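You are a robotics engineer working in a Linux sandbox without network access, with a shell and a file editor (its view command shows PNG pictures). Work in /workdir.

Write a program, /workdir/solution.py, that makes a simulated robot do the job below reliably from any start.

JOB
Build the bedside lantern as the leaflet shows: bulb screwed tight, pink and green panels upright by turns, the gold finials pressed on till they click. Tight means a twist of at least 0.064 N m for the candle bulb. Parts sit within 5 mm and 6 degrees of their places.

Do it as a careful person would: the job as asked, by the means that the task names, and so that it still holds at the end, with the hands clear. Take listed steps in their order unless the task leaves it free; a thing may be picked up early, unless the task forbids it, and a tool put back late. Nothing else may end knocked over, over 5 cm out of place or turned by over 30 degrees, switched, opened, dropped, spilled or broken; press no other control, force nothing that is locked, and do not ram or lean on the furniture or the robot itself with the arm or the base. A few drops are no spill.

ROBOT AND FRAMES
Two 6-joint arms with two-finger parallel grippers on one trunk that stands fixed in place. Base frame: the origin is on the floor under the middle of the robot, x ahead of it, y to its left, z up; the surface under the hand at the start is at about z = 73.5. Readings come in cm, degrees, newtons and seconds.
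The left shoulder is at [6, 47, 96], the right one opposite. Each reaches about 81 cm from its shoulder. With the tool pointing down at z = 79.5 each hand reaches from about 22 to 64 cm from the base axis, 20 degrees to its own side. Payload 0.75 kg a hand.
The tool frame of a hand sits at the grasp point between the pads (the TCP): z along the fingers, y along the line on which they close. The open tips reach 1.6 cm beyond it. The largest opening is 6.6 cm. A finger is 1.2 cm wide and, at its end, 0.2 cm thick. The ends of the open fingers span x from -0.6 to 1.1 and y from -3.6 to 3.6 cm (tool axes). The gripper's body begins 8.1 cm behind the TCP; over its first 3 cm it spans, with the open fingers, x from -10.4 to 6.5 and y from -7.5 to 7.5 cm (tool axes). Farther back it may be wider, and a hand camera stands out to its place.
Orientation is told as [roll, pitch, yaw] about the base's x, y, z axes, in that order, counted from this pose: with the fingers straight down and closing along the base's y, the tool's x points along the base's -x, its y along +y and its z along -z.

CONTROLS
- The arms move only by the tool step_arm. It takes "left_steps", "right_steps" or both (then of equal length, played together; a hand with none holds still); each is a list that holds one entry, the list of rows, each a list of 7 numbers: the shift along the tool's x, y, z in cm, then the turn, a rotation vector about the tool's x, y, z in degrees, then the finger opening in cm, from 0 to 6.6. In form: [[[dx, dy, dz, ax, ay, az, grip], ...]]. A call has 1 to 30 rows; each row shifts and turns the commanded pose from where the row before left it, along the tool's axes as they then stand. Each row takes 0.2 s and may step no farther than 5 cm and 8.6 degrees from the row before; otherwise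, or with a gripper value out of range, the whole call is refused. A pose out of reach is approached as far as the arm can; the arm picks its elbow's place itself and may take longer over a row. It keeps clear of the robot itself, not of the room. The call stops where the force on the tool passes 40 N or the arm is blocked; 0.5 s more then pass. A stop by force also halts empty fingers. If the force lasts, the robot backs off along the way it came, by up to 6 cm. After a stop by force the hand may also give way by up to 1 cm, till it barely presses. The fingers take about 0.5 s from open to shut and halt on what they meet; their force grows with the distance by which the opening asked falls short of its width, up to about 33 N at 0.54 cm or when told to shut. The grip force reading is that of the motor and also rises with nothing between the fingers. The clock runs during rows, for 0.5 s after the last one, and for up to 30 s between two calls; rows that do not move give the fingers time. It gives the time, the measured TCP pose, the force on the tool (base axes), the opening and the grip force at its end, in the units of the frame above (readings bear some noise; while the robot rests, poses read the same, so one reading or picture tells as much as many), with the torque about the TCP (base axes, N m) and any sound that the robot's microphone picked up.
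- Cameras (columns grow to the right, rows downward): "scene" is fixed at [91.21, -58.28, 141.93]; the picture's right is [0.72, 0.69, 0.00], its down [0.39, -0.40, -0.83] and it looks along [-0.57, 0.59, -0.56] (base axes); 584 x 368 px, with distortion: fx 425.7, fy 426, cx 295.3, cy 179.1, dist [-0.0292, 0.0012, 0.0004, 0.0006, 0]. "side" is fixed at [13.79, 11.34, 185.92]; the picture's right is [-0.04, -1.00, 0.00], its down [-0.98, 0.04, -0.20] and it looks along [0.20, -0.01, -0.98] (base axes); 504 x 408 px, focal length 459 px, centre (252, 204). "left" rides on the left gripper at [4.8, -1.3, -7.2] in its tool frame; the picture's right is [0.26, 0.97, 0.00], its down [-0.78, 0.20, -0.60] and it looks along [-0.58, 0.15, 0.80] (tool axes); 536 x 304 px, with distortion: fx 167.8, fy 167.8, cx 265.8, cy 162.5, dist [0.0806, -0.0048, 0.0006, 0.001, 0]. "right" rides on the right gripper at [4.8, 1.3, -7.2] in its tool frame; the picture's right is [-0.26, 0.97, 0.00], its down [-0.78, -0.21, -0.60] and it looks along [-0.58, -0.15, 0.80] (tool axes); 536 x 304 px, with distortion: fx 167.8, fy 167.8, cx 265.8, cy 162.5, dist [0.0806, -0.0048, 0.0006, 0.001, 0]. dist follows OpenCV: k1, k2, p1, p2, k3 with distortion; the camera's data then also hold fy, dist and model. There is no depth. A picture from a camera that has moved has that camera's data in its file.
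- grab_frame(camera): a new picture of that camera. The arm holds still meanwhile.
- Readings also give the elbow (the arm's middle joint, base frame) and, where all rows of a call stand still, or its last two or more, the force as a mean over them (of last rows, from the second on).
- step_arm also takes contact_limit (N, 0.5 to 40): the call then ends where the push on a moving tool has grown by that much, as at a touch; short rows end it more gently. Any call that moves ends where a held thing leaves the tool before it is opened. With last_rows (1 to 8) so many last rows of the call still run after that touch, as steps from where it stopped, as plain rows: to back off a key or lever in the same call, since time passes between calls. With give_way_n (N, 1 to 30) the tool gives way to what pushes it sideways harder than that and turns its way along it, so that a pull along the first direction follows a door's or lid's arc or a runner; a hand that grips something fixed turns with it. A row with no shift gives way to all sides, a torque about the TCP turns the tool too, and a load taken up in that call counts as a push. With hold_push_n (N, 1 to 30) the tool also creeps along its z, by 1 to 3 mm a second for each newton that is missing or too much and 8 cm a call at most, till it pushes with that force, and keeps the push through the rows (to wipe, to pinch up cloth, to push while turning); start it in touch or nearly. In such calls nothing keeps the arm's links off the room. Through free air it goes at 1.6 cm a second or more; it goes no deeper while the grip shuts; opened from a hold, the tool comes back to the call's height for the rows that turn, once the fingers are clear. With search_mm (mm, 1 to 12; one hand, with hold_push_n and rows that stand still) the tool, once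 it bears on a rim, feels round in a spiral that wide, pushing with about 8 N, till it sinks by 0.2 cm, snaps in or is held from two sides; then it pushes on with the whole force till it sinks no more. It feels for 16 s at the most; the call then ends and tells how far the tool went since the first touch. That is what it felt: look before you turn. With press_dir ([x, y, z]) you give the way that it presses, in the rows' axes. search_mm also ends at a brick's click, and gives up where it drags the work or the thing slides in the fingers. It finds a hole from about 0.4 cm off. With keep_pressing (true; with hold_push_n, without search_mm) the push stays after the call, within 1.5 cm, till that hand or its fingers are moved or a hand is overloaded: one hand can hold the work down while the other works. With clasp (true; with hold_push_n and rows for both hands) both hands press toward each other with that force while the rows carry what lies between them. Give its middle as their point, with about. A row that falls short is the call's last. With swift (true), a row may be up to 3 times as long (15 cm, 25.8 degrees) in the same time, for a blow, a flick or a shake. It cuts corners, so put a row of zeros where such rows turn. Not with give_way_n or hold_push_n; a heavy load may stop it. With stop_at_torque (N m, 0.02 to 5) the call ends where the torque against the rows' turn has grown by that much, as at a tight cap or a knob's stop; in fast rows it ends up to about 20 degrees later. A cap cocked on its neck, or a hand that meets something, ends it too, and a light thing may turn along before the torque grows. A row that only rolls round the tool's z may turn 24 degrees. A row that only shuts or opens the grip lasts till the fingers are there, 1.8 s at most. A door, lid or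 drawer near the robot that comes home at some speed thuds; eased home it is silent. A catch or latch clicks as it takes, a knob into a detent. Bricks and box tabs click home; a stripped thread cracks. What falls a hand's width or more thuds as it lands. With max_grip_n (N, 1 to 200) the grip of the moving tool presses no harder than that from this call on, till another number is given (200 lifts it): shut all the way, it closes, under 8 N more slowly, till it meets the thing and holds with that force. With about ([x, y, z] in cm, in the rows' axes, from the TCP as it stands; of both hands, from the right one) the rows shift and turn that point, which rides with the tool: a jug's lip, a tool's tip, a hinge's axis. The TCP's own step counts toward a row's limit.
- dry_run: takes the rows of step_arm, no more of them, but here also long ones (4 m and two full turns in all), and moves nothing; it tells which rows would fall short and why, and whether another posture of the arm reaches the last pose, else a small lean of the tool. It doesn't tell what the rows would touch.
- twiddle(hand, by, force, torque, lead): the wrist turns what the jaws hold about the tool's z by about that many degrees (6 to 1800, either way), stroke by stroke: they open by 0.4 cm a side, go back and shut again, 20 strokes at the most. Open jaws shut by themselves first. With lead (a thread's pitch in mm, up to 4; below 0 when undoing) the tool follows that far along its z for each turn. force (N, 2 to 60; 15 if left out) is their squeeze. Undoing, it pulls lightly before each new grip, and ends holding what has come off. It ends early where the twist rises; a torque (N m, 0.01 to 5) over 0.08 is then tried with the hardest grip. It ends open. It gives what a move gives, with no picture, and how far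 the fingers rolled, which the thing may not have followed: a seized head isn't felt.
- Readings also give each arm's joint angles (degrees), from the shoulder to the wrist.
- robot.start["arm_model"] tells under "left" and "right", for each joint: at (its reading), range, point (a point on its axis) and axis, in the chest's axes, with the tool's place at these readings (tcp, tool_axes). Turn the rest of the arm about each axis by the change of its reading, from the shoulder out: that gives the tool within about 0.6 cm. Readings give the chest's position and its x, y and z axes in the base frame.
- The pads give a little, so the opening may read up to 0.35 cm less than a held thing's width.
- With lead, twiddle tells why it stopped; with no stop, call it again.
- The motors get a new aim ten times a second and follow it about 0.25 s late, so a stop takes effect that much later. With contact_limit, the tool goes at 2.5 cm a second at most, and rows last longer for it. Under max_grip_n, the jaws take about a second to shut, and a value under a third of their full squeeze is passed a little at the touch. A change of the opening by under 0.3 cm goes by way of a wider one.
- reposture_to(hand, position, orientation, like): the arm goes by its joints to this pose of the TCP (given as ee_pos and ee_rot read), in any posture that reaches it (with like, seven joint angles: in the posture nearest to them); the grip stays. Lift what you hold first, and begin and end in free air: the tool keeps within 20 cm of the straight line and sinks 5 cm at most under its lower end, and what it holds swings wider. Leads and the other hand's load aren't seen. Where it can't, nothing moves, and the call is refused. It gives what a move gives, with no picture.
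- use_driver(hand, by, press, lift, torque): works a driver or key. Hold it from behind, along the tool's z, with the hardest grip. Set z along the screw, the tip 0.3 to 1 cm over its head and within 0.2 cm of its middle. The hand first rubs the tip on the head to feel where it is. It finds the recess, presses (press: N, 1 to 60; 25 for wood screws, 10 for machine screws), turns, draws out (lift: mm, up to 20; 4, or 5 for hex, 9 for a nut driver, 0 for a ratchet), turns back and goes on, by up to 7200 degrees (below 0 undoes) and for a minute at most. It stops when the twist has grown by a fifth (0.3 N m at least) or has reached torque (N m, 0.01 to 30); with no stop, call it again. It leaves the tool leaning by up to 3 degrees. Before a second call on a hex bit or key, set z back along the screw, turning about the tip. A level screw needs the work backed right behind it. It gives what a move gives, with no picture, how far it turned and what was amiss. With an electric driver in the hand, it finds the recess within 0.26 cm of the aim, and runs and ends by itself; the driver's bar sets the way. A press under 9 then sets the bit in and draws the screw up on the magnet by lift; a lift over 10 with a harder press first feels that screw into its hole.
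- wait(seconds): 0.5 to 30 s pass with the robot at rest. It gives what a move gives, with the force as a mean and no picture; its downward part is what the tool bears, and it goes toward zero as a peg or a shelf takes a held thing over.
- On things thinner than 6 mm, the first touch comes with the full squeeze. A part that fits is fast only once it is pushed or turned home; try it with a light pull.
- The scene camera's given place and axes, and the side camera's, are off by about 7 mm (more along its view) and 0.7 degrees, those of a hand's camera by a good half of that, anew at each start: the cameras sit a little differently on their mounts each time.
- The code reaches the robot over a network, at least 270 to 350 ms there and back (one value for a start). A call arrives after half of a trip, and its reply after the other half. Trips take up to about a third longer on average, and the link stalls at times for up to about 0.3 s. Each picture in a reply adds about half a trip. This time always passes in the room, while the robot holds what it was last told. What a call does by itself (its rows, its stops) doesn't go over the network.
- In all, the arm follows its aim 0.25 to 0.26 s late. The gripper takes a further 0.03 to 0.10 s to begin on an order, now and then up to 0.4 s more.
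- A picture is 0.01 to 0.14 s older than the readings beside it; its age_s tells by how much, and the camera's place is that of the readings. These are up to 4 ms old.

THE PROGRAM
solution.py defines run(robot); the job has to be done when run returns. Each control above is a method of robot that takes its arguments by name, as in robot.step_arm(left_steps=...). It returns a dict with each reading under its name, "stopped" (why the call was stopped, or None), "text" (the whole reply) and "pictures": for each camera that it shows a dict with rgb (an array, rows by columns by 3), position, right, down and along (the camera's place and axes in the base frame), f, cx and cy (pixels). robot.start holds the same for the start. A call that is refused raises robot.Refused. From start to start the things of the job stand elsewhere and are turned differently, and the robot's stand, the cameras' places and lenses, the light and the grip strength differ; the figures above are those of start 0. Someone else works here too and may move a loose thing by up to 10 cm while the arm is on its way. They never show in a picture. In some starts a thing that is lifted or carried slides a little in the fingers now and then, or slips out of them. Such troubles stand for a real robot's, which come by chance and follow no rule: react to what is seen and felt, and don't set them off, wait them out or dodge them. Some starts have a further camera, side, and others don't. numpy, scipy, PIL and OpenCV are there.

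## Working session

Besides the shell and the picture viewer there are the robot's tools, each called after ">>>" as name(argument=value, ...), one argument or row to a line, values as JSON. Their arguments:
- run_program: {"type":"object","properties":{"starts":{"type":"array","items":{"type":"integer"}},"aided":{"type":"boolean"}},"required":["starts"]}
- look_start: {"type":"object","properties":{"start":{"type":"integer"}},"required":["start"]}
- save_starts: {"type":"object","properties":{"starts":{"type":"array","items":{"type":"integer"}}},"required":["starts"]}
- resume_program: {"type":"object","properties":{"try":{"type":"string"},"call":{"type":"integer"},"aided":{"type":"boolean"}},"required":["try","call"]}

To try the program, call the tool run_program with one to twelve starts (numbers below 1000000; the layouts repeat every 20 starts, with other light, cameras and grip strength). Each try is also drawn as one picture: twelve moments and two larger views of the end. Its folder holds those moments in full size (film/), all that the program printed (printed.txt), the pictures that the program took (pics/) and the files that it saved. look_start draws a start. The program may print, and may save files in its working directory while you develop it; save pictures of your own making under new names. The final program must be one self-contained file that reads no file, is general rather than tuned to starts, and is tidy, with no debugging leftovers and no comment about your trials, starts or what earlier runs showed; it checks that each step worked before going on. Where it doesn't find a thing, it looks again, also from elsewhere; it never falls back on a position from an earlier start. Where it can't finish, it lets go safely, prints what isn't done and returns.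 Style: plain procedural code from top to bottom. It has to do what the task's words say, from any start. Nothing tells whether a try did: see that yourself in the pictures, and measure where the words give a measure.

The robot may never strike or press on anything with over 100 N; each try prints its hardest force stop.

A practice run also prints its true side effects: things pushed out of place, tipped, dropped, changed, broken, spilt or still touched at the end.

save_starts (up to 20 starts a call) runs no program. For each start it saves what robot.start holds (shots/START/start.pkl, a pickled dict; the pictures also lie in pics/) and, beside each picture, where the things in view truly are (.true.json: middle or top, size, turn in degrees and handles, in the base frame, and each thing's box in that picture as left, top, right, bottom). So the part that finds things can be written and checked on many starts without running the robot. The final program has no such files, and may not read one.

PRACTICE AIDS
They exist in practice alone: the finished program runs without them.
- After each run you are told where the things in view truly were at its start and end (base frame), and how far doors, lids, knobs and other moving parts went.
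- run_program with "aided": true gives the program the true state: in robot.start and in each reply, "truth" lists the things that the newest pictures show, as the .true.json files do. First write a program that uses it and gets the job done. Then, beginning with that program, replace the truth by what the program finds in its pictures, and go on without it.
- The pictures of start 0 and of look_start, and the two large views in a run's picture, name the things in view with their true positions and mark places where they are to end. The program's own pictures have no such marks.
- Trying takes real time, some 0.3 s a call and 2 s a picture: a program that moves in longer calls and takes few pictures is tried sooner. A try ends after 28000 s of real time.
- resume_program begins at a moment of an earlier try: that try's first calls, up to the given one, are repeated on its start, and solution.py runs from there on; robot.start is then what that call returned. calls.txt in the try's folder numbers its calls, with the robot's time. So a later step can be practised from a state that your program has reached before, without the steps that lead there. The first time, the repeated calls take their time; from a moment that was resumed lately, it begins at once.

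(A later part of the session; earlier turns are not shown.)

>>> run_program(
  starts=[120,121,122,123,124,125,126,127,128,129,130,131],
)

```text
start 120: the program ran to its end; ended at 1398 s after 766 calls; force stops 0; side effects: none; picture: runs/019_start120/film.png
truly, at the start (base frame, cm): lantern base middle [39.0, 9.4, 77.1], turned -89.0 degrees; lantern post middle [46.7, 24.5, 82.4], turned -89.0 degrees; plum blossom panel middle [46.0, 36.7, 81.2], turned -89.0 degrees; lantern post middle [43.6, 29.4, 82.4], turned -89.0 degrees; bamboo panel middle [38.0, 36.5, 81.2], turned -89.0 degrees; lantern post middle [39.9, 24.4, 82.4], turned -89.0 degrees; plum blossom panel middle [30.0, 36.4, 81.2], turned -89.0 degrees; lantern post middle [36.8, 29.3, 82.4], turned -89.0 degrees; bamboo panel middle [45.8, 45.2, 81.2], turned -89.0 degrees; lantern post middle [33.1, 24.2, 82.4], turned -89.0 degrees; plum blossom panel middle [37.8, 45.0, 81.2], turned -89.0 degrees; lantern post middle [30.0, 29.2, 82.4], turned -89.0 degrees; bamboo panel middle [29.8, 44.9, 81.2], turned -89.0 degrees; lantern crown middle [40.0, -14.7, 76.4], turned 7.0 degrees; gold finial middle [31.7, -26.3, 75.6], turned -89.0 degrees; gold finial middle [37.2, -26.2, 75.6], turned -89.0 degrees
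truly, at the end (base frame, cm): lantern base middle [39.1, 9.3, 77.1], turned -89.0 degrees; lantern post middle [45.9, 13.5, 84.4], turned -102.0 degrees; plum blossom panel middle [42.4, 15.4, 83.2], turned -29.0 degrees; lantern post middle [32.3, 5.2, 84.4], turned -119.0 degrees; bamboo panel middle [46.0, 9.4, 83.2], turned -89.0 degrees; lantern post middle [32.1, 13.2, 84.4], turned -100.0 degrees; plum blossom panel middle [42.7, 3.4, 83.2], turned -149.0 degrees; lantern post middle [46.1, 5.4, 84.4], turned -114.0 degrees; bamboo panel middle [36.0, 3.5, 83.2], turned -29.0 degrees; lantern post middle [39.3, 1.4, 84.4], turned -93.0 degrees; plum blossom panel middle [32.2, 9.1, 83.2], turned -89.0 degrees; lantern post middle [39.0, 17.3, 84.4], turned -94.0 degrees; bamboo panel middle [35.5, 15.2, 83.2], turned 31.0 degrees; lantern crown middle [39.1, 9.3, 92.2], turned 31.0 degrees; gold finial middle [32.2, 13.2, 92.6], turned 108.0 degrees; gold finial middle [39.0, 17.3, 92.6], turned 176.0 degrees
DROP post 6 mid
Trouble: dropped on purpose.
DROP crown high
Trouble: dropped on purpose.
DROP finial 5 mid
Trouble: dropped on purpose.
The lantern is built.

start 121: the program ran to its end; ended at 414 s after 226 calls; force stops 2, the hardest at 46 N; side effects: none; picture: runs/019_start121/film.png
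truly, at the start (base frame, cm): lantern base middle [38.7, 5.2, 77.1], turned -90.0 degrees; lantern post middle [46.7, 20.2, 82.4], turned -90.0 degrees; plum blossom panel middle [46.2, 32.4, 81.2], turned -90.0 degrees; lantern post middle [43.7, 25.2, 82.4], turned -90.0 degrees; bamboo panel middle [38.2, 32.4, 81.2], turned -90.0 degrees; lantern post middle [39.9, 20.2, 82.4], turned -90.0 degrees; plum blossom panel middle [30.2, 32.4, 81.2], turned -90.0 degrees; lantern post middle [36.9, 25.2, 82.4], turned -90.0 degrees; bamboo panel middle [46.1, 40.9, 81.2], turned -90.0 degrees; lantern post middle [33.1, 20.2, 82.4], turned -90.0 degrees; plum blossom panel middle [38.1, 40.9, 81.2], turned -90.0 degrees; lantern post middle [30.1, 25.2, 82.4], turned -90.0 degrees; bamboo panel middle [30.1, 40.9, 81.2], turned -90.0 degrees; lantern crown middle [37.8, -17.3, 76.4], turned -90.0 degrees; gold finial middle [32.8, -31.0, 75.6], turned -54.0 degrees; gold finial middle [36.4, -30.3, 75.6], turned -90.0 degrees
truly, at the end (base frame, cm): lantern base middle [37.1, 7.4, 77.1], turned -89.0 degrees; lantern post middle [46.7, 20.2, 82.4], turned -90.0 degrees; plum blossom panel middle [46.2, 32.4, 81.2], turned -90.0 degrees; lantern post middle [43.7, 25.2, 82.4], turned -90.0 degrees; bamboo panel middle [38.2, 32.4, 81.2], turned -90.0 degrees; lantern post middle [39.9, 20.2, 82.4], turned -90.0 degrees; plum blossom panel middle [30.2, 32.3, 81.2], turned -90.0 degrees; lantern post middle [36.9, 25.2, 82.4], turned -90.0 degrees; bamboo panel middle [46.1, 40.9, 81.2], turned -90.0 degrees; lantern post middle [33.1, 20.1, 82.4], turned -90.0 degrees; plum blossom panel middle [38.1, 40.9, 81.2], turned -90.0 degrees; lantern post middle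 [30.1, 25.1, 82.4], turned -90.0 degrees; bamboo panel middle [30.1, 40.8, 81.2], turned -90.0 degrees; lantern crown middle [37.8, -17.3, 76.4], turned -90.0 degrees; gold finial middle [32.8, -31.1, 75.6], turned -54.0 degrees; gold finial middle [36.4, -30.3, 75.6], turned -90.0 degrees
DROP bulb low
Trouble: dropped on purpose.
Trouble: the left arm was stopped: stopped in row 6 (left hand): the force on the tool passed its limit at 45 N (the readings are from after the stop); the commanded pose is now the measured one.
Trouble: the left arm was stopped: stopped in row 6 (left hand): the force on the tool passed its limit at 46 N (the readings are from after the stop); the commanded pose is now the measured one.
Trouble: the bulb has slipped out of the fingers.
Trouble: there is no way to bring the bulb to its place.
Trouble: there is no way to bring the bulb to its place.
Trouble: there is no way to bring the bulb to its place.
Trouble: there is no way to bring the bulb to its place.
Trouble: there is no way to bring the bulb to its place.
Trouble: there is no way to bring the bulb to its place.
Trouble: there is no way to bring the bulb to its place.
Trouble: there is no way to bring the bulb to its place.
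Not done: bulb, post, pink, green, crown, finial.

start 122: the program ran to its end; ended at 1510 s after 841 calls; force stops 0; side effects: none; picture: runs/019_start122/film.png
truly, at the start (base frame, cm): lantern base middle [37.5, 5.0, 77.1], turned -90.0 degrees; lantern post middle [45.5, 20.0, 82.4], turned -90.0 degrees; plum blossom panel middle [45.0, 32.2, 81.2], turned -90.0 degrees; lantern post middle [42.5, 25.0, 82.4], turned -90.0 degrees; bamboo panel middle [37.0, 32.2, 81.2], turned -90.0 degrees; lantern post middle [38.7, 20.0, 82.4], turned -90.0 degrees; plum blossom panel middle [29.0, 32.2, 81.2], turned -90.0 degrees; lantern post middle [35.7, 25.0, 82.4], turned -90.0 degrees; bamboo panel middle [45.0, 40.7, 81.2], turned -90.0 degrees; lantern post middle [31.9, 20.0, 82.4], turned -90.0 degrees; plum blossom panel middle [37.0, 40.7, 81.2], turned -90.0 degrees; lantern post middle [28.9, 25.0, 82.4], turned -90.0 degrees; bamboo panel middle [29.0, 40.7, 81.2], turned -90.0 degrees; lantern crown middle [36.5, -17.5, 76.4], turned -90.0 degrees; gold finial middle [31.2, -29.5, 75.6], turned -52.0 degrees; gold finial middle [35.0, -30.5, 75.6], turned -90.0 degrees
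truly, at the end (base frame, cm): lantern base middle [37.9, 4.8, 77.1], turned -90.0 degrees; lantern post middle [44.8, 0.7, 84.4], turned -103.0 degrees; plum blossom panel middle [31.0, 4.8, 83.2], turned -90.0 degrees; lantern post middle [30.9, 0.8, 84.4], turned -115.0 degrees; bamboo panel middle [44.8, 4.7, 83.2], turned -91.0 degrees; lantern post middle [31.0, 8.8, 84.4], turned -106.0 degrees; plum blossom panel middle [41.3, -1.2, 83.2], turned -151.0 degrees; lantern post middle [37.8, -3.3, 84.4], turned -96.0 degrees; bamboo panel middle [34.5, -1.3, 83.2], turned -30.0 degrees; lantern post middle [37.9, 12.8, 84.4], turned -92.0 degrees; plum blossom panel middle [41.4, 10.7, 83.2], turned -30.0 degrees; lantern post middle [44.8, 8.7, 84.4], turned -84.0 degrees; bamboo panel middle [34.4, 10.8, 83.2], turned 30.0 degrees; lantern crown middle [37.9, 4.8, 92.2], turned 30.0 degrees; gold finial middle [37.9, 12.8, 92.6], turned 142.0 degrees; gold finial middle [44.9, 8.7, 92.6], turned 97.0 degrees
DROP post 6 mid
Trouble: dropped on purpose.
DROP crown high
Trouble: dropped on purpose.
Trouble: the finial 1 isn't where it was.
DROP finial 6 mid
Trouble: dropped on purpose.
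The lantern is built.

start 123: the program ran to its end; ended at 1445 s after 820 calls; force stops 0; side effects: none; picture: runs/019_start123/film.png
truly, at the start (base frame, cm): lantern base middle [37.5, 0.0, 77.1], turned -90.0 degrees; lantern post middle [45.5, 15.0, 82.4], turned -90.0 degrees; plum blossom panel middle [45.0, 27.2, 81.2], turned -90.0 degrees; lantern post middle [42.5, 20.0, 82.4], turned -90.0 degrees; bamboo panel middle [37.0, 27.2, 81.2], turned -90.0 degrees; lantern post middle [38.7, 15.0, 82.4], turned -90.0 degrees; plum blossom panel middle [29.0, 27.2, 81.2], turned -90.0 degrees; lantern post middle [35.7, 20.0, 82.4], turned -90.0 degrees; bamboo panel middle [45.0, 35.7, 81.2], turned -90.0 degrees; lantern post middle [31.9, 15.0, 82.4], turned -90.0 degrees; plum blossom panel middle [37.0, 35.7, 81.2], turned -90.0 degrees; lantern post middle [28.9, 20.0, 82.4], turned -90.0 degrees; bamboo panel middle [29.0, 35.7, 81.2], turned -90.0 degrees; lantern crown middle [36.5, -22.5, 76.4], turned -90.0 degrees; gold finial middle [29.5, -35.5, 75.6], turned -90.0 degrees; gold finial middle [35.0, -35.5, 75.6], turned -90.0 degrees
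truly, at the end (base frame, cm): lantern base middle [37.3, -0.3, 77.1], turned -90.0 degrees; lantern post middle [44.3, -4.3, 84.4], turned -79.0 degrees; plum blossom panel middle [30.4, -0.4, 83.2], turned -90.0 degrees; lantern post middle [30.4, -4.4, 84.4], turned -126.0 degrees; bamboo panel middle [44.2, -0.3, 83.2], turned -89.0 degrees; lantern post middle [37.2, 7.7, 84.4], turned -91.0 degrees; plum blossom panel middle [40.8, -6.3, 83.2], turned -149.0 degrees; lantern post middle [44.2, 3.8, 84.4], turned -103.0 degrees; bamboo panel middle [33.8, -6.3, 83.2], turned -30.0 degrees; lantern post middle [37.4, -8.3, 84.4], turned -104.0 degrees; plum blossom panel middle [40.7, 5.7, 83.2], turned -29.0 degrees; lantern post middle [30.3, 3.6, 84.4], turned -100.0 degrees; bamboo panel middle [33.8, 5.6, 83.2], turned 31.0 degrees; lantern crown middle [37.3, -0.4, 92.2], turned -89.0 degrees; gold finial middle [37.2, 7.7, 92.6], turned 164.0 degrees; gold finial middle [44.2, 3.8, 92.6], turned 92.0 degrees
DROP pink 2 low
Trouble: dropped on purpose.
DROP green 2 low
Trouble: dropped on purpose.
Trouble: the crown isn't where it was.
DROP crown mid
Trouble: dropped on purpose.
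DROP finial 5 low
Trouble: dropped on purpose.
The lantern is built.

start 124: the program ran to its end; ended at 1533 s after 864 calls; force stops 0; side effects: none; picture: runs/019_start124/film.png
truly, at the start (base frame, cm): lantern base middle [37.5, 0.0, 77.1], turned -90.0 degrees; lantern post middle [45.5, 15.0, 82.4], turned -90.0 degrees; plum blossom panel middle [45.0, 27.2, 81.2], turned -90.0 degrees; lantern post middle [42.5, 20.0, 82.4], turned -90.0 degrees; bamboo panel middle [37.0, 27.2, 81.2], turned -90.0 degrees; lantern post middle [38.7, 15.0, 82.4], turned -90.0 degrees; plum blossom panel middle [29.0, 27.2, 81.2], turned -90.0 degrees; lantern post middle [35.7, 20.0, 82.4], turned -90.0 degrees; bamboo panel middle [45.0, 35.7, 81.2], turned -90.0 degrees; lantern post middle [31.9, 15.0, 82.4], turned -90.0 degrees; plum blossom panel middle [37.0, 35.7, 81.2], turned -90.0 degrees; lantern post middle [28.9, 20.0, 82.4], turned -90.0 degrees; bamboo panel middle [29.0, 35.7, 81.2], turned -90.0 degrees; lantern crown middle [36.5, -22.5, 76.4], turned -90.0 degrees; gold finial middle [29.5, -35.5, 75.6], turned -90.0 degrees; gold finial middle [35.0, -35.5, 75.6], turned -90.0 degrees
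truly, at the end (base frame, cm): lantern base middle [37.5, 0.0, 77.1], turned -90.0 degrees; lantern post middle [44.4, -4.0, 84.4], turned -99.0 degrees; plum blossom panel middle [30.6, -0.1, 83.2], turned -90.0 degrees; lantern post middle [44.4, 4.0, 84.4], turned -107.0 degrees; bamboo panel middle [34.1, -6.1, 83.2], turned -30.0 degrees; lantern post middle [30.5, 4.0, 84.4], turned -112.0 degrees; plum blossom panel middle [41.0, -6.0, 83.2], turned -149.0 degrees; lantern post middle [30.6, -4.0, 84.4], turned -123.0 degrees; bamboo panel middle [44.4, 0.1, 83.2], turned -89.0 degrees; lantern post middle [37.5, -8.0, 84.4], turned -99.0 degrees; plum blossom panel middle [40.9, 6.0, 83.2], turned -30.0 degrees; lantern post middle [37.4, 8.0, 84.4], turned -109.0 degrees; bamboo panel middle [34.0, 5.9, 83.2], turned 30.0 degrees; lantern crown middle [37.5, 0.0, 92.2], turned -30.0 degrees; gold finial middle [44.4, -4.0, 92.6], turned 84.0 degrees; gold finial middle [30.6, -4.0, 92.6], turned -43.0 degrees
DROP bulb low
Trouble: dropped on purpose.
Trouble: the bulb doesn't go into its place.
Trouble: the bulb has slipped out of the fingers.
DROP post 4 mid
Trouble: dropped on purpose.
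DROP finial 1 mid
Trouble: dropped on purpose.
The lantern is built.

start 125: the program ran to its end; ended at 748 s after 416 calls; force stops 2, the hardest at 40 N; side effects: none; picture: runs/019_start125/film.png
truly, at the start (base frame, cm): lantern base middle [37.5, 0.0, 77.1], turned -90.0 degrees; lantern post middle [45.5, 15.0, 82.4], turned -90.0 degrees; plum blossom panel middle [45.0, 27.2, 81.2], turned -90.0 degrees; lantern post middle [42.5, 20.0, 82.4], turned -90.0 degrees; bamboo panel middle [37.0, 27.2, 81.2], turned -90.0 degrees; lantern post middle [38.7, 15.0, 82.4], turned -90.0 degrees; plum blossom panel middle [29.0, 27.2, 81.2], turned -90.0 degrees; lantern post middle [35.7, 20.0, 82.4], turned -90.0 degrees; bamboo panel middle [45.0, 35.7, 81.2], turned -90.0 degrees; lantern post middle [31.9, 15.0, 82.4], turned -90.0 degrees; plum blossom panel middle [37.0, 35.7, 81.2], turned -90.0 degrees; lantern post middle [28.9, 20.0, 82.4], turned -90.0 degrees; bamboo panel middle [29.0, 35.7, 81.2], turned -90.0 degrees; lantern crown middle [44.1, -22.7, 76.4], turned -92.0 degrees; gold finial middle [29.5, -35.5, 75.6], turned -90.0 degrees; gold finial middle [42.6, -34.5, 75.6], turned -172.0 degrees
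truly, at the end (base frame, cm): lantern base middle [36.7, 0.8, 77.1], turned -90.0 degrees; lantern post middle [36.7, 8.8, 84.4], turned -97.0 degrees; plum blossom panel middle [45.0, 27.2, 81.2], turned -90.0 degrees; lantern post middle [34.6, 25.6, 75.1], turned -145.0 degrees; bamboo panel middle [37.0, 27.3, 81.2], turned -90.0 degrees; lantern post middle [29.8, -3.2, 84.4], turned -107.0 degrees; plum blossom panel middle [29.0, 27.2, 81.2], turned -90.0 degrees; lantern post middle [36.8, -7.2, 84.4], turned -120.0 degrees; bamboo panel middle [45.0, 35.7, 81.2], turned -90.0 degrees; lantern post middle [43.7, -3.1, 84.4], turned -82.0 degrees; plum blossom panel middle [37.0, 35.7, 81.2], turned -90.0 degrees; lantern post middle [43.6, 4.9, 84.4], turned -79.0 degrees; bamboo panel middle [29.0, 35.7, 81.2], turned -90.0 degrees; lantern crown middle [44.1, -22.7, 76.4], turned -92.0 degrees; gold finial middle [29.5, -35.5, 75.6], turned -90.0 degrees; gold finial middle [42.6, -34.5, 75.6], turned -172.0 degrees
DROP post 3 high
Trouble: dropped on purpose.
Trouble: the left arm was stopped: stopped in row 1 (left hand): the force on the tool passed its limit at 40 N (the readings are from after the stop); the commanded pose is now the measured one.
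Trouble: the left arm was stopped: stopped in row 1 (left hand): the force on the tool passed its limit at 40 N (the readings are from after the stop); the commanded pose is now the measured one.
Trouble: there is no way to bring the post 3 to its place.
Trouble: there is no way to bring the post 3 to its place.
Trouble: there is no way to bring the post 3 to its place.
Trouble: there is no way to bring the post 3 to its place.
Trouble: there is no way to bring the post 3 to its place.
Trouble: there is no way to bring the post 3 to its place.
Trouble: there is no way to bring the post 3 to its place.
Trouble: there is no way to bring the post 3 to its place.
Trouble: there is no way to bring the post 3 to its place.
Not done: post, pink, green, crown, finial.

start 126: the program ran to its end; ended at 1415 s after 808 calls; force stops 0; side effects: none; picture: runs/019_start126/film.png
truly, at the start (base frame, cm): lantern base middle [39.2, 0.8, 77.1], turned -90.0 degrees; lantern post middle [47.3, 15.8, 82.4], turned -90.0 degrees; plum blossom panel middle [46.8, 28.0, 81.2], turned -90.0 degrees; lantern post middle [44.3, 20.8, 82.4], turned -90.0 degrees; bamboo panel middle [38.8, 28.0, 81.2], turned -90.0 degrees; lantern post middle [40.5, 15.8, 82.4], turned -90.0 degrees; plum blossom panel middle [30.8, 28.0, 81.2], turned -90.0 degrees; lantern post middle [37.5, 20.8, 82.4], turned -90.0 degrees; bamboo panel middle [46.8, 36.5, 81.2], turned -90.0 degrees; lantern post middle [33.7, 15.8, 82.4], turned -90.0 degrees; plum blossom panel middle [38.8, 36.5, 81.2], turned -90.0 degrees; lantern post middle [30.7, 20.8, 82.4], turned -90.0 degrees; bamboo panel middle [30.8, 36.5, 81.2], turned -90.0 degrees; lantern crown middle [38.1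, -21.7, 76.4], turned -90.0 degrees; gold finial middle [31.8, -37.4, 75.6], turned 21.0 degrees; gold finial middle [40.2, -35.6, 75.6], turned 149.0 degrees
truly, at the end (base frame, cm): lantern base middle [39.5, 0.8, 77.1], turned -90.0 degrees; lantern post middle [46.4, -3.2, 84.4], turned -102.0 degrees; plum blossom panel middle [42.8, 6.8, 83.2], turned -30.0 degrees; lantern post middle [39.5, 8.8, 84.4], turned -98.0 degrees; bamboo panel middle [46.4, 0.9, 83.2], turned -90.0 degrees; lantern post middle [39.5, -7.2, 84.4], turned -82.0 degrees; plum blossom panel middle [42.9, -5.2, 83.2], turned -150.0 degrees; lantern post middle [32.5, -3.2, 84.4], turned -118.0 degrees; bamboo panel middle [36.0, -5.2, 83.2], turned -30.0 degrees; lantern post middle [46.4, 4.8, 84.4], turned -82.0 degrees; plum blossom panel middle [32.5, 0.7, 83.2], turned -90.0 degrees; lantern post middle [32.5, 4.8, 84.4], turned -81.0 degrees; bamboo panel middle [35.8, 7.0, 83.2], turned 30.0 degrees; lantern crown middle [39.5, 0.8, 92.2], turned -90.0 degrees; gold finial middle [39.5, -7.2, 92.6], turned 18.0 degrees; gold finial middle [46.4, 4.8, 92.6], turned -25.0 degrees
DROP pink 2 low
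Trouble: dropped on purpose.
DROP green 2 low
Trouble: dropped on purpose.
DROP crown mid
Trouble: dropped on purpose.
DROP finial 5 low
Trouble: dropped on purpose.
The lantern is built.

start 127: the program ran to its end; ended at 2103 s after 1254 calls; force stops 0; side effects: la post4 is still touched; picture: runs/019_start127/film.png
truly, at the start (base frame, cm): lantern base middle [37.9, -0.7, 77.1], turned -91.0 degrees; lantern post middle [46.0, 14.2, 82.4], turned -91.0 degrees; plum blossom panel middle [45.6, 26.4, 81.2], turned -91.0 degrees; lantern post middle [43.1, 19.2, 82.4], turned -91.0 degrees; bamboo panel middle [37.6, 26.5, 81.2], turned -91.0 degrees; lantern post middle [39.2, 14.3, 82.4], turned -91.0 degrees; plum blossom panel middle [29.6, 26.6, 81.2], turned -91.0 degrees; lantern post middle [36.3, 19.3, 82.4], turned -91.0 degrees; bamboo panel middle [45.7, 34.9, 81.2], turned -91.0 degrees; lantern post middle [32.4, 14.3, 82.4], turned -91.0 degrees; plum blossom panel middle [37.7, 35.0, 81.2], turned -91.0 degrees; lantern post middle [29.5, 19.4, 82.4], turned -91.0 degrees; bamboo panel middle [29.7, 35.1, 81.2], turned -91.0 degrees; lantern crown middle [36.7, -23.2, 76.4], turned -91.0 degrees; gold finial middle [29.5, -36.1, 75.6], turned -91.0 degrees; gold finial middle [35.0, -36.2, 75.6], turned -91.0 degrees
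truly, at the end (base frame, cm): lantern base middle [37.7, -0.9, 77.1], turned -92.0 degrees; lantern post middle [44.5, -5.0, 84.4], turned -103.0 degrees; plum blossom panel middle [45.7, 26.4, 81.2], turned -91.0 degrees; lantern post middle [37.5, -8.9, 84.4], turned -128.0 degrees; bamboo panel middle [37.7, 26.5, 81.2], turned -91.0 degrees; lantern post middle [30.7, -4.7, 84.4], turned -108.0 degrees; plum blossom panel middle [29.7, 26.6, 81.2], turned -91.0 degrees; lantern post middle [44.7, 3.0, 84.4], turned -109.0 degrees; bamboo panel middle [45.7, 34.9, 81.2], turned -91.0 degrees; lantern post middle [30.9, 3.3, 84.8], turned -158.0 degrees; plum blossom panel middle [37.7, 35.0, 81.2], turned -91.0 degrees; lantern post middle [37.9, 7.1, 84.4], turned -86.0 degrees; bamboo panel middle [29.7, 35.1, 81.2], turned -91.0 degrees; lantern crown middle [36.7, -23.2, 76.4], turned -91.0 degrees; gold finial middle [29.5, -36.1, 75.6], turned -91.0 degrees; gold finial middle [35.0, -36.2, 75.6], turned -91.0 degrees
DROP post 3 low
Trouble: dropped on purpose.
Trouble: the post 3 doesn't go into its place.
Trouble: the post 3 doesn't go into its place.
Trouble: the post 3 doesn't go into its place.
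Trouble: the post 3 doesn't go into its place.
Trouble: the post 3 doesn't go into its place.
Trouble: the post 3 doesn't go into its place.
Trouble: the post 3 doesn't go into its place.
Trouble: the post 3 doesn't go into its place.
Trouble: the post 3 doesn't go into its place.
f
    if _T[0] - _T0[0] > CAP or time.process_time() > 600: raise RuntimeError("dev cap")
                                                          ^^^^^^^^^^^^^^^^^^^^^^^^^^^^^
RuntimeError: dev cap

start 128: the program ran to its end; ended at 1554 s after 864 calls; force stops 0; side effects: none; picture: runs/019_start128/film.png
truly, at the start (base frame, cm): lantern base middle [48.9, -4.9, 77.1], turned -4.0 degrees; lantern post middle [52.0, 10.6, 82.4], turned -90.0 degrees; plum blossom panel middle [51.5, 22.8, 81.2], turned -90.0 degrees; lantern post middle [49.0, 15.6, 82.4], turned -90.0 degrees; bamboo panel middle [43.5, 22.8, 81.2], turned -90.0 degrees; lantern post middle [45.2, 10.6, 82.4], turned -90.0 degrees; plum blossom panel middle [35.5, 22.8, 81.2], turned -90.0 degrees; lantern post middle [42.2, 15.6, 82.4], turned -90.0 degrees; bamboo panel middle [51.5, 31.3, 81.2], turned -90.0 degrees; lantern post middle [38.4, 10.6, 82.4], turned -90.0 degrees; plum blossom panel middle [43.5, 31.3, 81.2], turned -90.0 degrees; lantern post middle [35.4, 15.6, 82.4], turned -90.0 degrees; bamboo panel middle [35.5, 31.3, 81.2], turned -90.0 degrees; lantern crown middle [42.9, -26.9, 76.4], turned -90.0 degrees; gold finial middle [35.9, -39.9, 75.6], turned -90.0 degrees; gold finial middle [45.1, -42.3, 75.6], turned 148.0 degrees
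truly, at the end (base frame, cm): lantern base middle [44.3, -3.8, 77.1], turned -4.0 degrees; lantern post middle [52.3, -4.3, 84.4], turned -75.0 degrees; plum blossom panel middle [38.1, -6.9, 83.2], turned -63.0 degrees; lantern post middle [39.9, -10.4, 84.4], turned -116.0 degrees; bamboo panel middle [50.5, -0.7, 83.2], turned -63.0 degrees; lantern post middle [48.7, 2.9, 84.4], turned -90.0 degrees; plum blossom panel middle [50.0, -7.7, 83.2], turned -124.0 degrees; lantern post middle [36.3, -3.3, 84.4], turned -116.0 degrees; bamboo panel middle [38.6, 0.1, 83.2], turned -124.0 degrees; lantern post middle [47.9, -10.9, 84.4], turned -114.0 degrees; plum blossom panel middle [44.7, 3.2, 83.2], turned -4.0 degrees; lantern post middle [40.7, 3.4, 84.4], turned -76.0 degrees; bamboo panel middle [43.8, -10.7, 83.2], turned -4.0 degrees; lantern crown middle [44.3, -3.8, 92.2], turned -64.0 degrees; gold finial middle [48.7, 2.9, 92.6], turned 150.0 degrees; gold finial middle [40.7, 3.4, 92.6], turned -16.0 degrees
DROP post 1 high
Trouble: dropped on purpose.
DROP finial 1 high
Trouble: dropped on purpose.
Trouble: the finial 3 isn't where it was.
The lantern is built.

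start 129: the program ran to its end; ended at 662 s after 371 calls; force stops 0; side effects: none; picture: runs/019_start129/film.png
truly, at the start (base frame, cm): lantern base middle [32.9, -3.8, 77.1], turned -92.0 degrees; lantern post middle [41.5, 10.9, 82.4], turned -92.0 degrees; plum blossom panel middle [41.5, 23.1, 81.2], turned -92.0 degrees; lantern post middle [38.7, 16.0, 82.4], turned -92.0 degrees; bamboo panel middle [33.5, 23.4, 81.2], turned -92.0 degrees; lantern post middle [34.7, 11.1, 82.4], turned -92.0 degrees; plum blossom panel middle [25.5, 23.7, 81.2], turned -92.0 degrees; lantern post middle [31.9, 16.2, 82.4], turned -92.0 degrees; bamboo panel middle [41.8, 31.6, 81.2], turned -92.0 degrees; lantern post middle [27.9, 11.4, 82.4], turned -92.0 degrees; plum blossom panel middle [33.8, 31.9, 81.2], turned -92.0 degrees; lantern post middle [25.1, 16.5, 82.4], turned -92.0 degrees; bamboo panel middle [25.8, 32.2, 81.2], turned -92.0 degrees; lantern crown middle [31.1, -26.3, 76.4], turned -92.0 degrees; gold finial middle [26.1, -39.9, 75.6], turned 113.0 degrees; gold finial middle [30.2, -40.9, 75.6], turned 176.0 degrees
truly, at the end (base frame, cm): lantern base middle [32.6, -4.2, 77.1], turned -92.0 degrees; lantern post middle [39.4, -8.3, 84.4], turned -81.0 degrees; plum blossom panel middle [41.5, 23.1, 81.2], turned -92.0 degrees; lantern post middle [25.5, -8.0, 84.4], turned -124.0 degrees; bamboo panel middle [33.5, 23.4, 81.2], turned -92.0 degrees; lantern post middle [25.8, 0.0, 84.4], turned -107.0 degrees; plum blossom panel middle [25.5, 23.7, 81.2], turned -92.0 degrees; lantern post middle [30.5, 25.2, 75.2], turned -175.0 degrees; bamboo panel middle [41.8, 31.6, 81.2], turned -92.0 degrees; lantern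 post middle [32.3, -12.2, 84.4], turned -107.0 degrees; plum blossom panel middle [33.8, 31.9, 81.2], turned -92.0 degrees; lantern post middle [39.6, -0.3, 84.4], turned -78.0 degrees; bamboo panel middle [25.8, 32.2, 81.2], turned -92.0 degrees; lantern crown middle [31.1, -26.3, 76.4], turned -92.0 degrees; gold finial middle [26.1, -39.9, 75.6], turned 113.0 degrees; gold finial middle [30.2, -40.9, 75.6], turned 176.0 degrees
DROP post 2 high
Trouble: dropped on purpose.
Trouble: there is no way to bring the post 2 to its place.
Trouble: there is no way to bring the post 2 to its place.
Trouble: there is no way to bring the post 2 to its place.
Trouble: there is no way to bring the post 2 to its place.
Trouble: there is no way to bring the post 2 to its place.
Trouble: there is no way to bring the post 2 to its place.
Trouble: there is no way to bring the post 2 to its place.
Trouble: there is no way to bring the post 2 to its place.
Trouble: there is no way to bring the post 2 to its place.
Trouble: there is no way to bring the post 2 to its place.
Trouble: there is no way to bring the post 2 to its place.
Not done: post, pink, green, crown, finial.

start 130: the program ran to its end; ended at 1449 s after 805 calls; force stops 0; side effects: none; picture: runs/019_start130/film.png
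truly, at the start (base frame, cm): lantern base middle [37.5, 10.0, 77.1], turned -90.0 degrees; lantern post middle [45.5, 25.0, 82.4], turned -90.0 degrees; plum blossom panel middle [45.0, 37.2, 81.2], turned -90.0 degrees; lantern post middle [42.5, 30.0, 82.4], turned -90.0 degrees; bamboo panel middle [37.0, 37.2, 81.2], turned -90.0 degrees; lantern post middle [38.7, 25.0, 82.4], turned -90.0 degrees; plum blossom panel middle [29.0, 37.2, 81.2], turned -90.0 degrees; lantern post middle [35.7, 30.0, 82.4], turned -90.0 degrees; bamboo panel middle [45.0, 45.7, 81.2], turned -90.0 degrees; lantern post middle [31.9, 25.0, 82.4], turned -90.0 degrees; plum blossom panel middle [37.0, 45.7, 81.2], turned -90.0 degrees; lantern post middle [28.9, 30.0, 82.4], turned -90.0 degrees; bamboo panel middle [29.0, 45.7, 81.2], turned -90.0 degrees; lantern crown middle [36.5, -12.5, 76.4], turned -90.0 degrees; gold finial middle [29.5, -25.5, 75.6], turned -90.0 degrees; gold finial middle [38.9, -27.1, 75.6], turned -40.0 degrees
truly, at the end (base frame, cm): lantern base middle [36.7, 10.7, 77.1], turned -90.0 degrees; lantern post middle [43.6, 14.8, 84.4], turned -116.0 degrees; plum blossom panel middle [40.2, 16.7, 83.2], turned -30.0 degrees; lantern post middle [29.8, 6.7, 84.4], turned -123.0 degrees; bamboo panel middle [43.9, 10.8, 83.2], turned -90.0 degrees; lantern post middle [36.7, 18.7, 84.4], turned -99.0 degrees; plum blossom panel middle [40.4, 4.5, 83.2], turned 30.0 degrees; lantern post middle [43.6, 6.8, 84.4], turned -101.0 degrees; bamboo panel middle [33.2, 16.7, 83.2], turned 30.0 degrees; lantern post middle [36.7, 2.7, 84.4], turned -99.0 degrees; plum blossom panel middle [29.8, 10.7, 83.2], turned -90.0 degrees; lantern post middle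 [29.8, 14.7, 84.4], turned -104.0 degrees; bamboo panel middle [33.3, 4.7, 83.2], turned -30.0 degrees; lantern crown middle [36.7, 10.7, 92.2], turned -90.0 degrees; gold finial middle [43.6, 14.8, 92.6], turned 69.0 degrees; gold finial middle [36.7, 18.7, 92.6], turned 130.0 degrees
DROP bulb low
Trouble: dropped on purpose.
Trouble: the bulb has slipped out of the fingers.
Trouble: the left arm was stopped: stopped in row 5 (left hand): the held thing left the tool; the commanded pose is now the measured one.
DROP post 5 mid
Trouble: dropped on purpose.
DROP finial 1 mid
Trouble: dropped on purpose.
The lantern is built.

start 131: the program ran to its end; ended at 817 s after 448 calls; force stops 0; side effects: none; picture: runs/019_start131/film.png
truly, at the start (base frame, cm): lantern base middle [32.5, 0.0, 77.1], turned -90.0 degrees; lantern post middle [40.5, 15.0, 82.4], turned -90.0 degrees; plum blossom panel middle [40.0, 27.2, 81.2], turned -90.0 degrees; lantern post middle [37.5, 20.0, 82.4], turned -90.0 degrees; bamboo panel middle [32.0, 27.2, 81.2], turned -90.0 degrees; lantern post middle [33.7, 15.0, 82.4], turned -90.0 degrees; plum blossom panel middle [24.0, 27.2, 81.2], turned -90.0 degrees; lantern post middle [30.7, 20.0, 82.4], turned -90.0 degrees; bamboo panel middle [40.0, 35.7, 81.2], turned -90.0 degrees; lantern post middle [26.9, 15.0, 82.4], turned -90.0 degrees; plum blossom panel middle [32.0, 35.7, 81.2], turned -90.0 degrees; lantern post middle [23.9, 20.0, 82.4], turned -90.0 degrees; bamboo panel middle [24.0, 35.7, 81.2], turned -90.0 degrees; lantern crown middle [31.5, -22.5, 76.4], turned -90.0 degrees; gold finial middle [24.5, -35.5, 75.6], turned -90.0 degrees; gold finial middle [27.9, -37.7, 75.6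], turned -68.0 degrees
truly, at the end (base frame, cm): lantern base middle [31.9, -1.0, 77.1], turned -89.0 degrees; lantern post middle [38.9, -4.8, 84.4], turned -96.0 degrees; plum blossom panel middle [40.0, 27.2, 81.2], turned -90.0 degrees; lantern post middle [32.0, -9.0, 84.4], turned -123.0 degrees; bamboo panel middle [32.0, 27.2, 81.2], turned -90.0 degrees; lantern post middle [24.9, 2.9, 84.4], turned -106.0 degrees; plum blossom panel middle [24.0, 27.2, 81.2], turned -90.0 degrees; lantern post middle [25.0, -5.1, 84.4], turned -113.0 degrees; bamboo panel middle [40.0, 35.7, 81.2], turned -90.0 degrees; lantern post middle [34.4, 12.5, 75.7], turned -109.0 degrees; plum blossom panel middle [32.0, 35.7, 81.2], turned -90.0 degrees; lantern post middle [38.7, 3.2, 84.4], turned -79.0 degrees; bamboo panel middle [24.0, 35.7, 81.2], turned -90.0 degrees; lantern crown middle [31.5, -22.5, 76.4], turned -90.0 degrees; gold finial middle [24.5, -35.5, 75.6], turned -90.0 degrees; gold finial middle [27.9, -37.7, 75.6], turned -68.0 degrees
DROP post 1 low
Trouble: dropped on purpose.
Trouble: no post could be put in its place.
Trouble: there is no way to bring the post 1 to its place.
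Trouble: there is no way to bring the post 1 to its place.
Trouble: there is no way to bring the post 1 to its place.
Trouble: there is no way to bring the post 1 to its place.
Trouble: there is no way to bring the post 1 to its place.
Trouble: there is no way to bring the post 1 to its place.
Trouble: there is no way to bring the post 1 to its place.
Trouble: there is no way to bring the post 1 to its place.
Trouble: there is no way to bring the post 1 to its place.
Trouble: there is no way to bring the post 1 to its place.
Not done: post, pink, green, crown, finial.
```

```bash
cd /workdir; cat nt.sh; for s in 127; do awk '/DROP/{f=1} f' runs/019_start$s/notes.txt | cut -c1-170 | head -90; done
```

```text
#!/bin/bash
# nt.sh RUN START from to [exclude-regex]
grep -v "find\|paper\|CHECK${5:+\\|$5}" runs/$(printf %03d $1)_start$2/notes.txt | awk -F'[][ ]' -v a=$3 -v b=$4 '$2>=a && $2<=b' | sed 's/array//g; s/np.float64//g; s/  */ /g; s/\[ /[/g' | cut -c1-140
[162 336s] DROP post 3 low [32.41 14.42 77.51]
[164 340s] TROUBLE dropped on purpose
[174 360s] find post 3 0.06 [60.37 -6.6  73.5 ] 1.00
[174 360s] find post 3 0.02 [63.2  -6.74 73.5 ] 1.00
[174 360s] find post 3 0.10 [62.06 -8.3  73.5 ] 1.00
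[174 360s] find post 3 0.07 [62.13 -4.88 73.5 ] 1.00
[174 360s] find post 3 0.07 [57.63 -6.29 74.4 ] 1.00
[174 360s] find post 3 0.06 [59.19 -4.39 74.4 ] 1.00
[174 360s] find post 3 0.02 [44.58  2.74 76.41] 1.00
[174 360s] find post 3 0.07 [37.72  6.85 76.41] 1.00
[174 360s] find post 3 0.20 [30.73  2.98 76.4 ] 1.00
[174 360s] find post 3 0.08 [30.59 -5.01 76.34] 1.00
[174 360s] find post 3 0.13 [37.43 -9.15 76.42] 1.00
[174 360s] find post 3 0.06 [60.37 -6.6  73.5 ] 1.00
[174 360s] find post 3 0.02 [63.2  -6.74 73.5 ] 1.00
[174 360s] find post 3 0.10 [62.06 -8.3  73.5 ] 1.00
[174 360s] find post 3 0.07 [62.13 -4.88 73.5 ] 1.00
[174 360s] find post 3 0.07 [57.63 -6.29 74.4 ] 1.00
[174 360s] find post 3 0.06 [59.19 -4.39 74.4 ] 1.00
[174 360s] find post 3 0.02 [44.58  2.74 76.41] 1.00
[174 360s] find post 3 0.07 [37.72  6.85 76.41] 1.00
[174 360s] find post 3 0.20 [30.73  2.98 76.4 ] 1.00
[174 360s] find post 3 0.08 [30.59 -5.01 76.34] 1.00
[174 360s] find post 3 0.13 [37.43 -9.15 76.42] 1.00
[174 360s] missing ['post 3']
[176 371s] step_arm ['heard: thud, thud']
[202 410s] find post 3 0.12 [ 38.3  -42.93  74.4 ] 1.00
[202 410s] find post 3 0.11 [ 35.29 -43.39  74.4 ] 1.00
[202 410s] find post 3 0.06 [ 30.37 -43.88  74.4 ] 1.00
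[202 410s] find post 3 0.09 [63.66 -8.31 73.5 ] 1.00
[202 410s] find post 3 0.04 [ 32.41 -43.7   74.4 ] 1.00
[202 410s] find post 3 0.11 [ 28.33 -44.29  74.4 ] 1.00
[202 410s] find post 3 0.71 [ 27.39 -44.3   75.13] 0.00
[202 410s] missing []
[202 410s] CHECKPOINT
[202 410s] plan 0.64 left post 2  30.00
[204 420s] inspect post 2 25/0.94
[204 420s] at post 2 [ -6.03  -0.08 -10.35]
[206 423s] inspect post 2 57/0.82
[206 423s] at post 2 [-1.6   0.11 -2.63]
[208 426s] inspect post 2 71/0.73
[208 426s] at post 2 [ 0.01 -0.03  0.02]
[209 427s] opening 1.37
[211 429s] inspect post 2 73/0.73
[211 429s] again post 2 0.68 0.68 [ 0.05 -0.01 -0.05 -0.02 -0.32  0.02]
[211 429s] held [ 0.01 -0.01 -0.05 -0.04  0.05  0.04]
[216 439s] inspect post 2 36/0.99 post 2 73/0.61 base 68/0.94 base 0/0.00
[216 439s] again post 2 0.70 0.68 [-0.06 -0.    0.04  0.    0.13  0.01]
[219 444s] inspect post 2 18/0.86 post 2 73/0.73 base 66/0.94 base 21/1.00
[219 444s] again post 2 0.72 0.70 [-0.05  0.    0.03  0.01  0.6  -0.02]
[222 447s] inspect post 2 13/0.80 post 2 63/0.73 base 65/0.97 base 28/0.94
[222 447s] again post 2 0.70 0.73 [-0.02  0.    0.02  0.    0.61 -0.02]
[222 447s] hover [-0.05  0.02  2.45] 0.25 [-0.06 -0.   -0.01  0.03  0.52  0.01]
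[223 450s] lower 1.60 [-0.11 -0.1   1.71] [ 1.5 -1.8  2.5]
[224 452s] lower 1.00 [-0.06 -0.11  1.15] [ 0.9 -1.3  2.9]
[225 454s] lower -0.35 [ 0.05 -0.15 -0.01] [0.1 1.  6. ]
[228 455s] inspect post 2 7/0.88 post 2 62/0.76 base 64/0.96 base 28/0.91
[231 459s] inspect post 2 17/0.91 post 2 35/0.99 base 66/0.99 base 9/1.00
[231 459s] placed post 2 [-0.04 -0.06 -0.04] 0.34
[231 459s] CHECKPOINT
[231 459s] plan 0.22 left post 1  20.00
[233 464s] inspect post 1 27/0.98
[233 464s] at post 1 [ -4.11  -0.02 -11.26]
[235 467s] inspect post 1 58/0.94
[235 467s] at post 1 [-1.01 -0.01 -2.93]
[237 469s] inspect post 1 67/0.96
[237 469s] at post 1 [ 0.11 -0.09 -0.05]
[238 471s] opening 1.40
[240 473s] inspect post 1 68/0.66
[240 473s] again post 1 0.63 0.64 [-0.03 -0.    0.02 -0.06  0.13  0.05]
[240 473s] held [-0.02 -0.01 -0.   -0.45  0.43  0.27]
[244 480s] inspect post 1 23/0.97 post 1 65/0.64 base 66/0.95 base 20/1.00
[244 480s] again post 1 0.73 0.72 [-0.01  0.   -0.   -0.   -0.47  0.01]
[247 484s] inspect post 1 18/0.98 post 1 59/0.73 base 67/0.97 base 37/1.00
[247 484s] again post 1 0.70 0.69 [-0.06  0.    0.1   0.03  0.48 -0.01]
[250 487s] inspect post 1 16/0.87 post 1 55/0.72 base 66/0.92 base 39/0.92
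[250 487s] again post 1 0.70 0.71 [-0.02 -0.    0.04  0.03  0.14  0.01]
[250 487s] hover [-0.02  0.06  2.49] 0.37 [-0.04 -0.01  0.04 -0.41  0.39  0.25]
[251 490s] lower 1.60 [-0.05  0.03  1.65] [ 0.6 -0.9  4.3]
[252 492s] lower 1.00 [-0.04 -0.02  1.05] [ 0.7 -0.8  3.2]
[253 494s] lower -0.25 [ 0.04 -0.06 -0.06] [ 1.3 -1.3  5.5]
[256 496s] inspect post 1 14/0.84 post 1 56/0.89 base 65/0.95 base 42/0.82
[259 499s] inspect post 1 20/0.96 post 1 30/0.85 base 65/0.95 base 31/1.00
[259 499s] placed post 1 [-0.04 -0.02 -0.1 ] 0.27
[259 499s] CHECKPOINT
[259 499s] plan 0.14 left post 4  10.00
[261 503s] inspect post 4 21/0.88
[261 503s] at post 4 [ -2.16   0.05 -11.94]
[263 506s] inspect post 4 50/0.95
[263 506s] at post 4 [-0.55 -0.11 -2.95]
```

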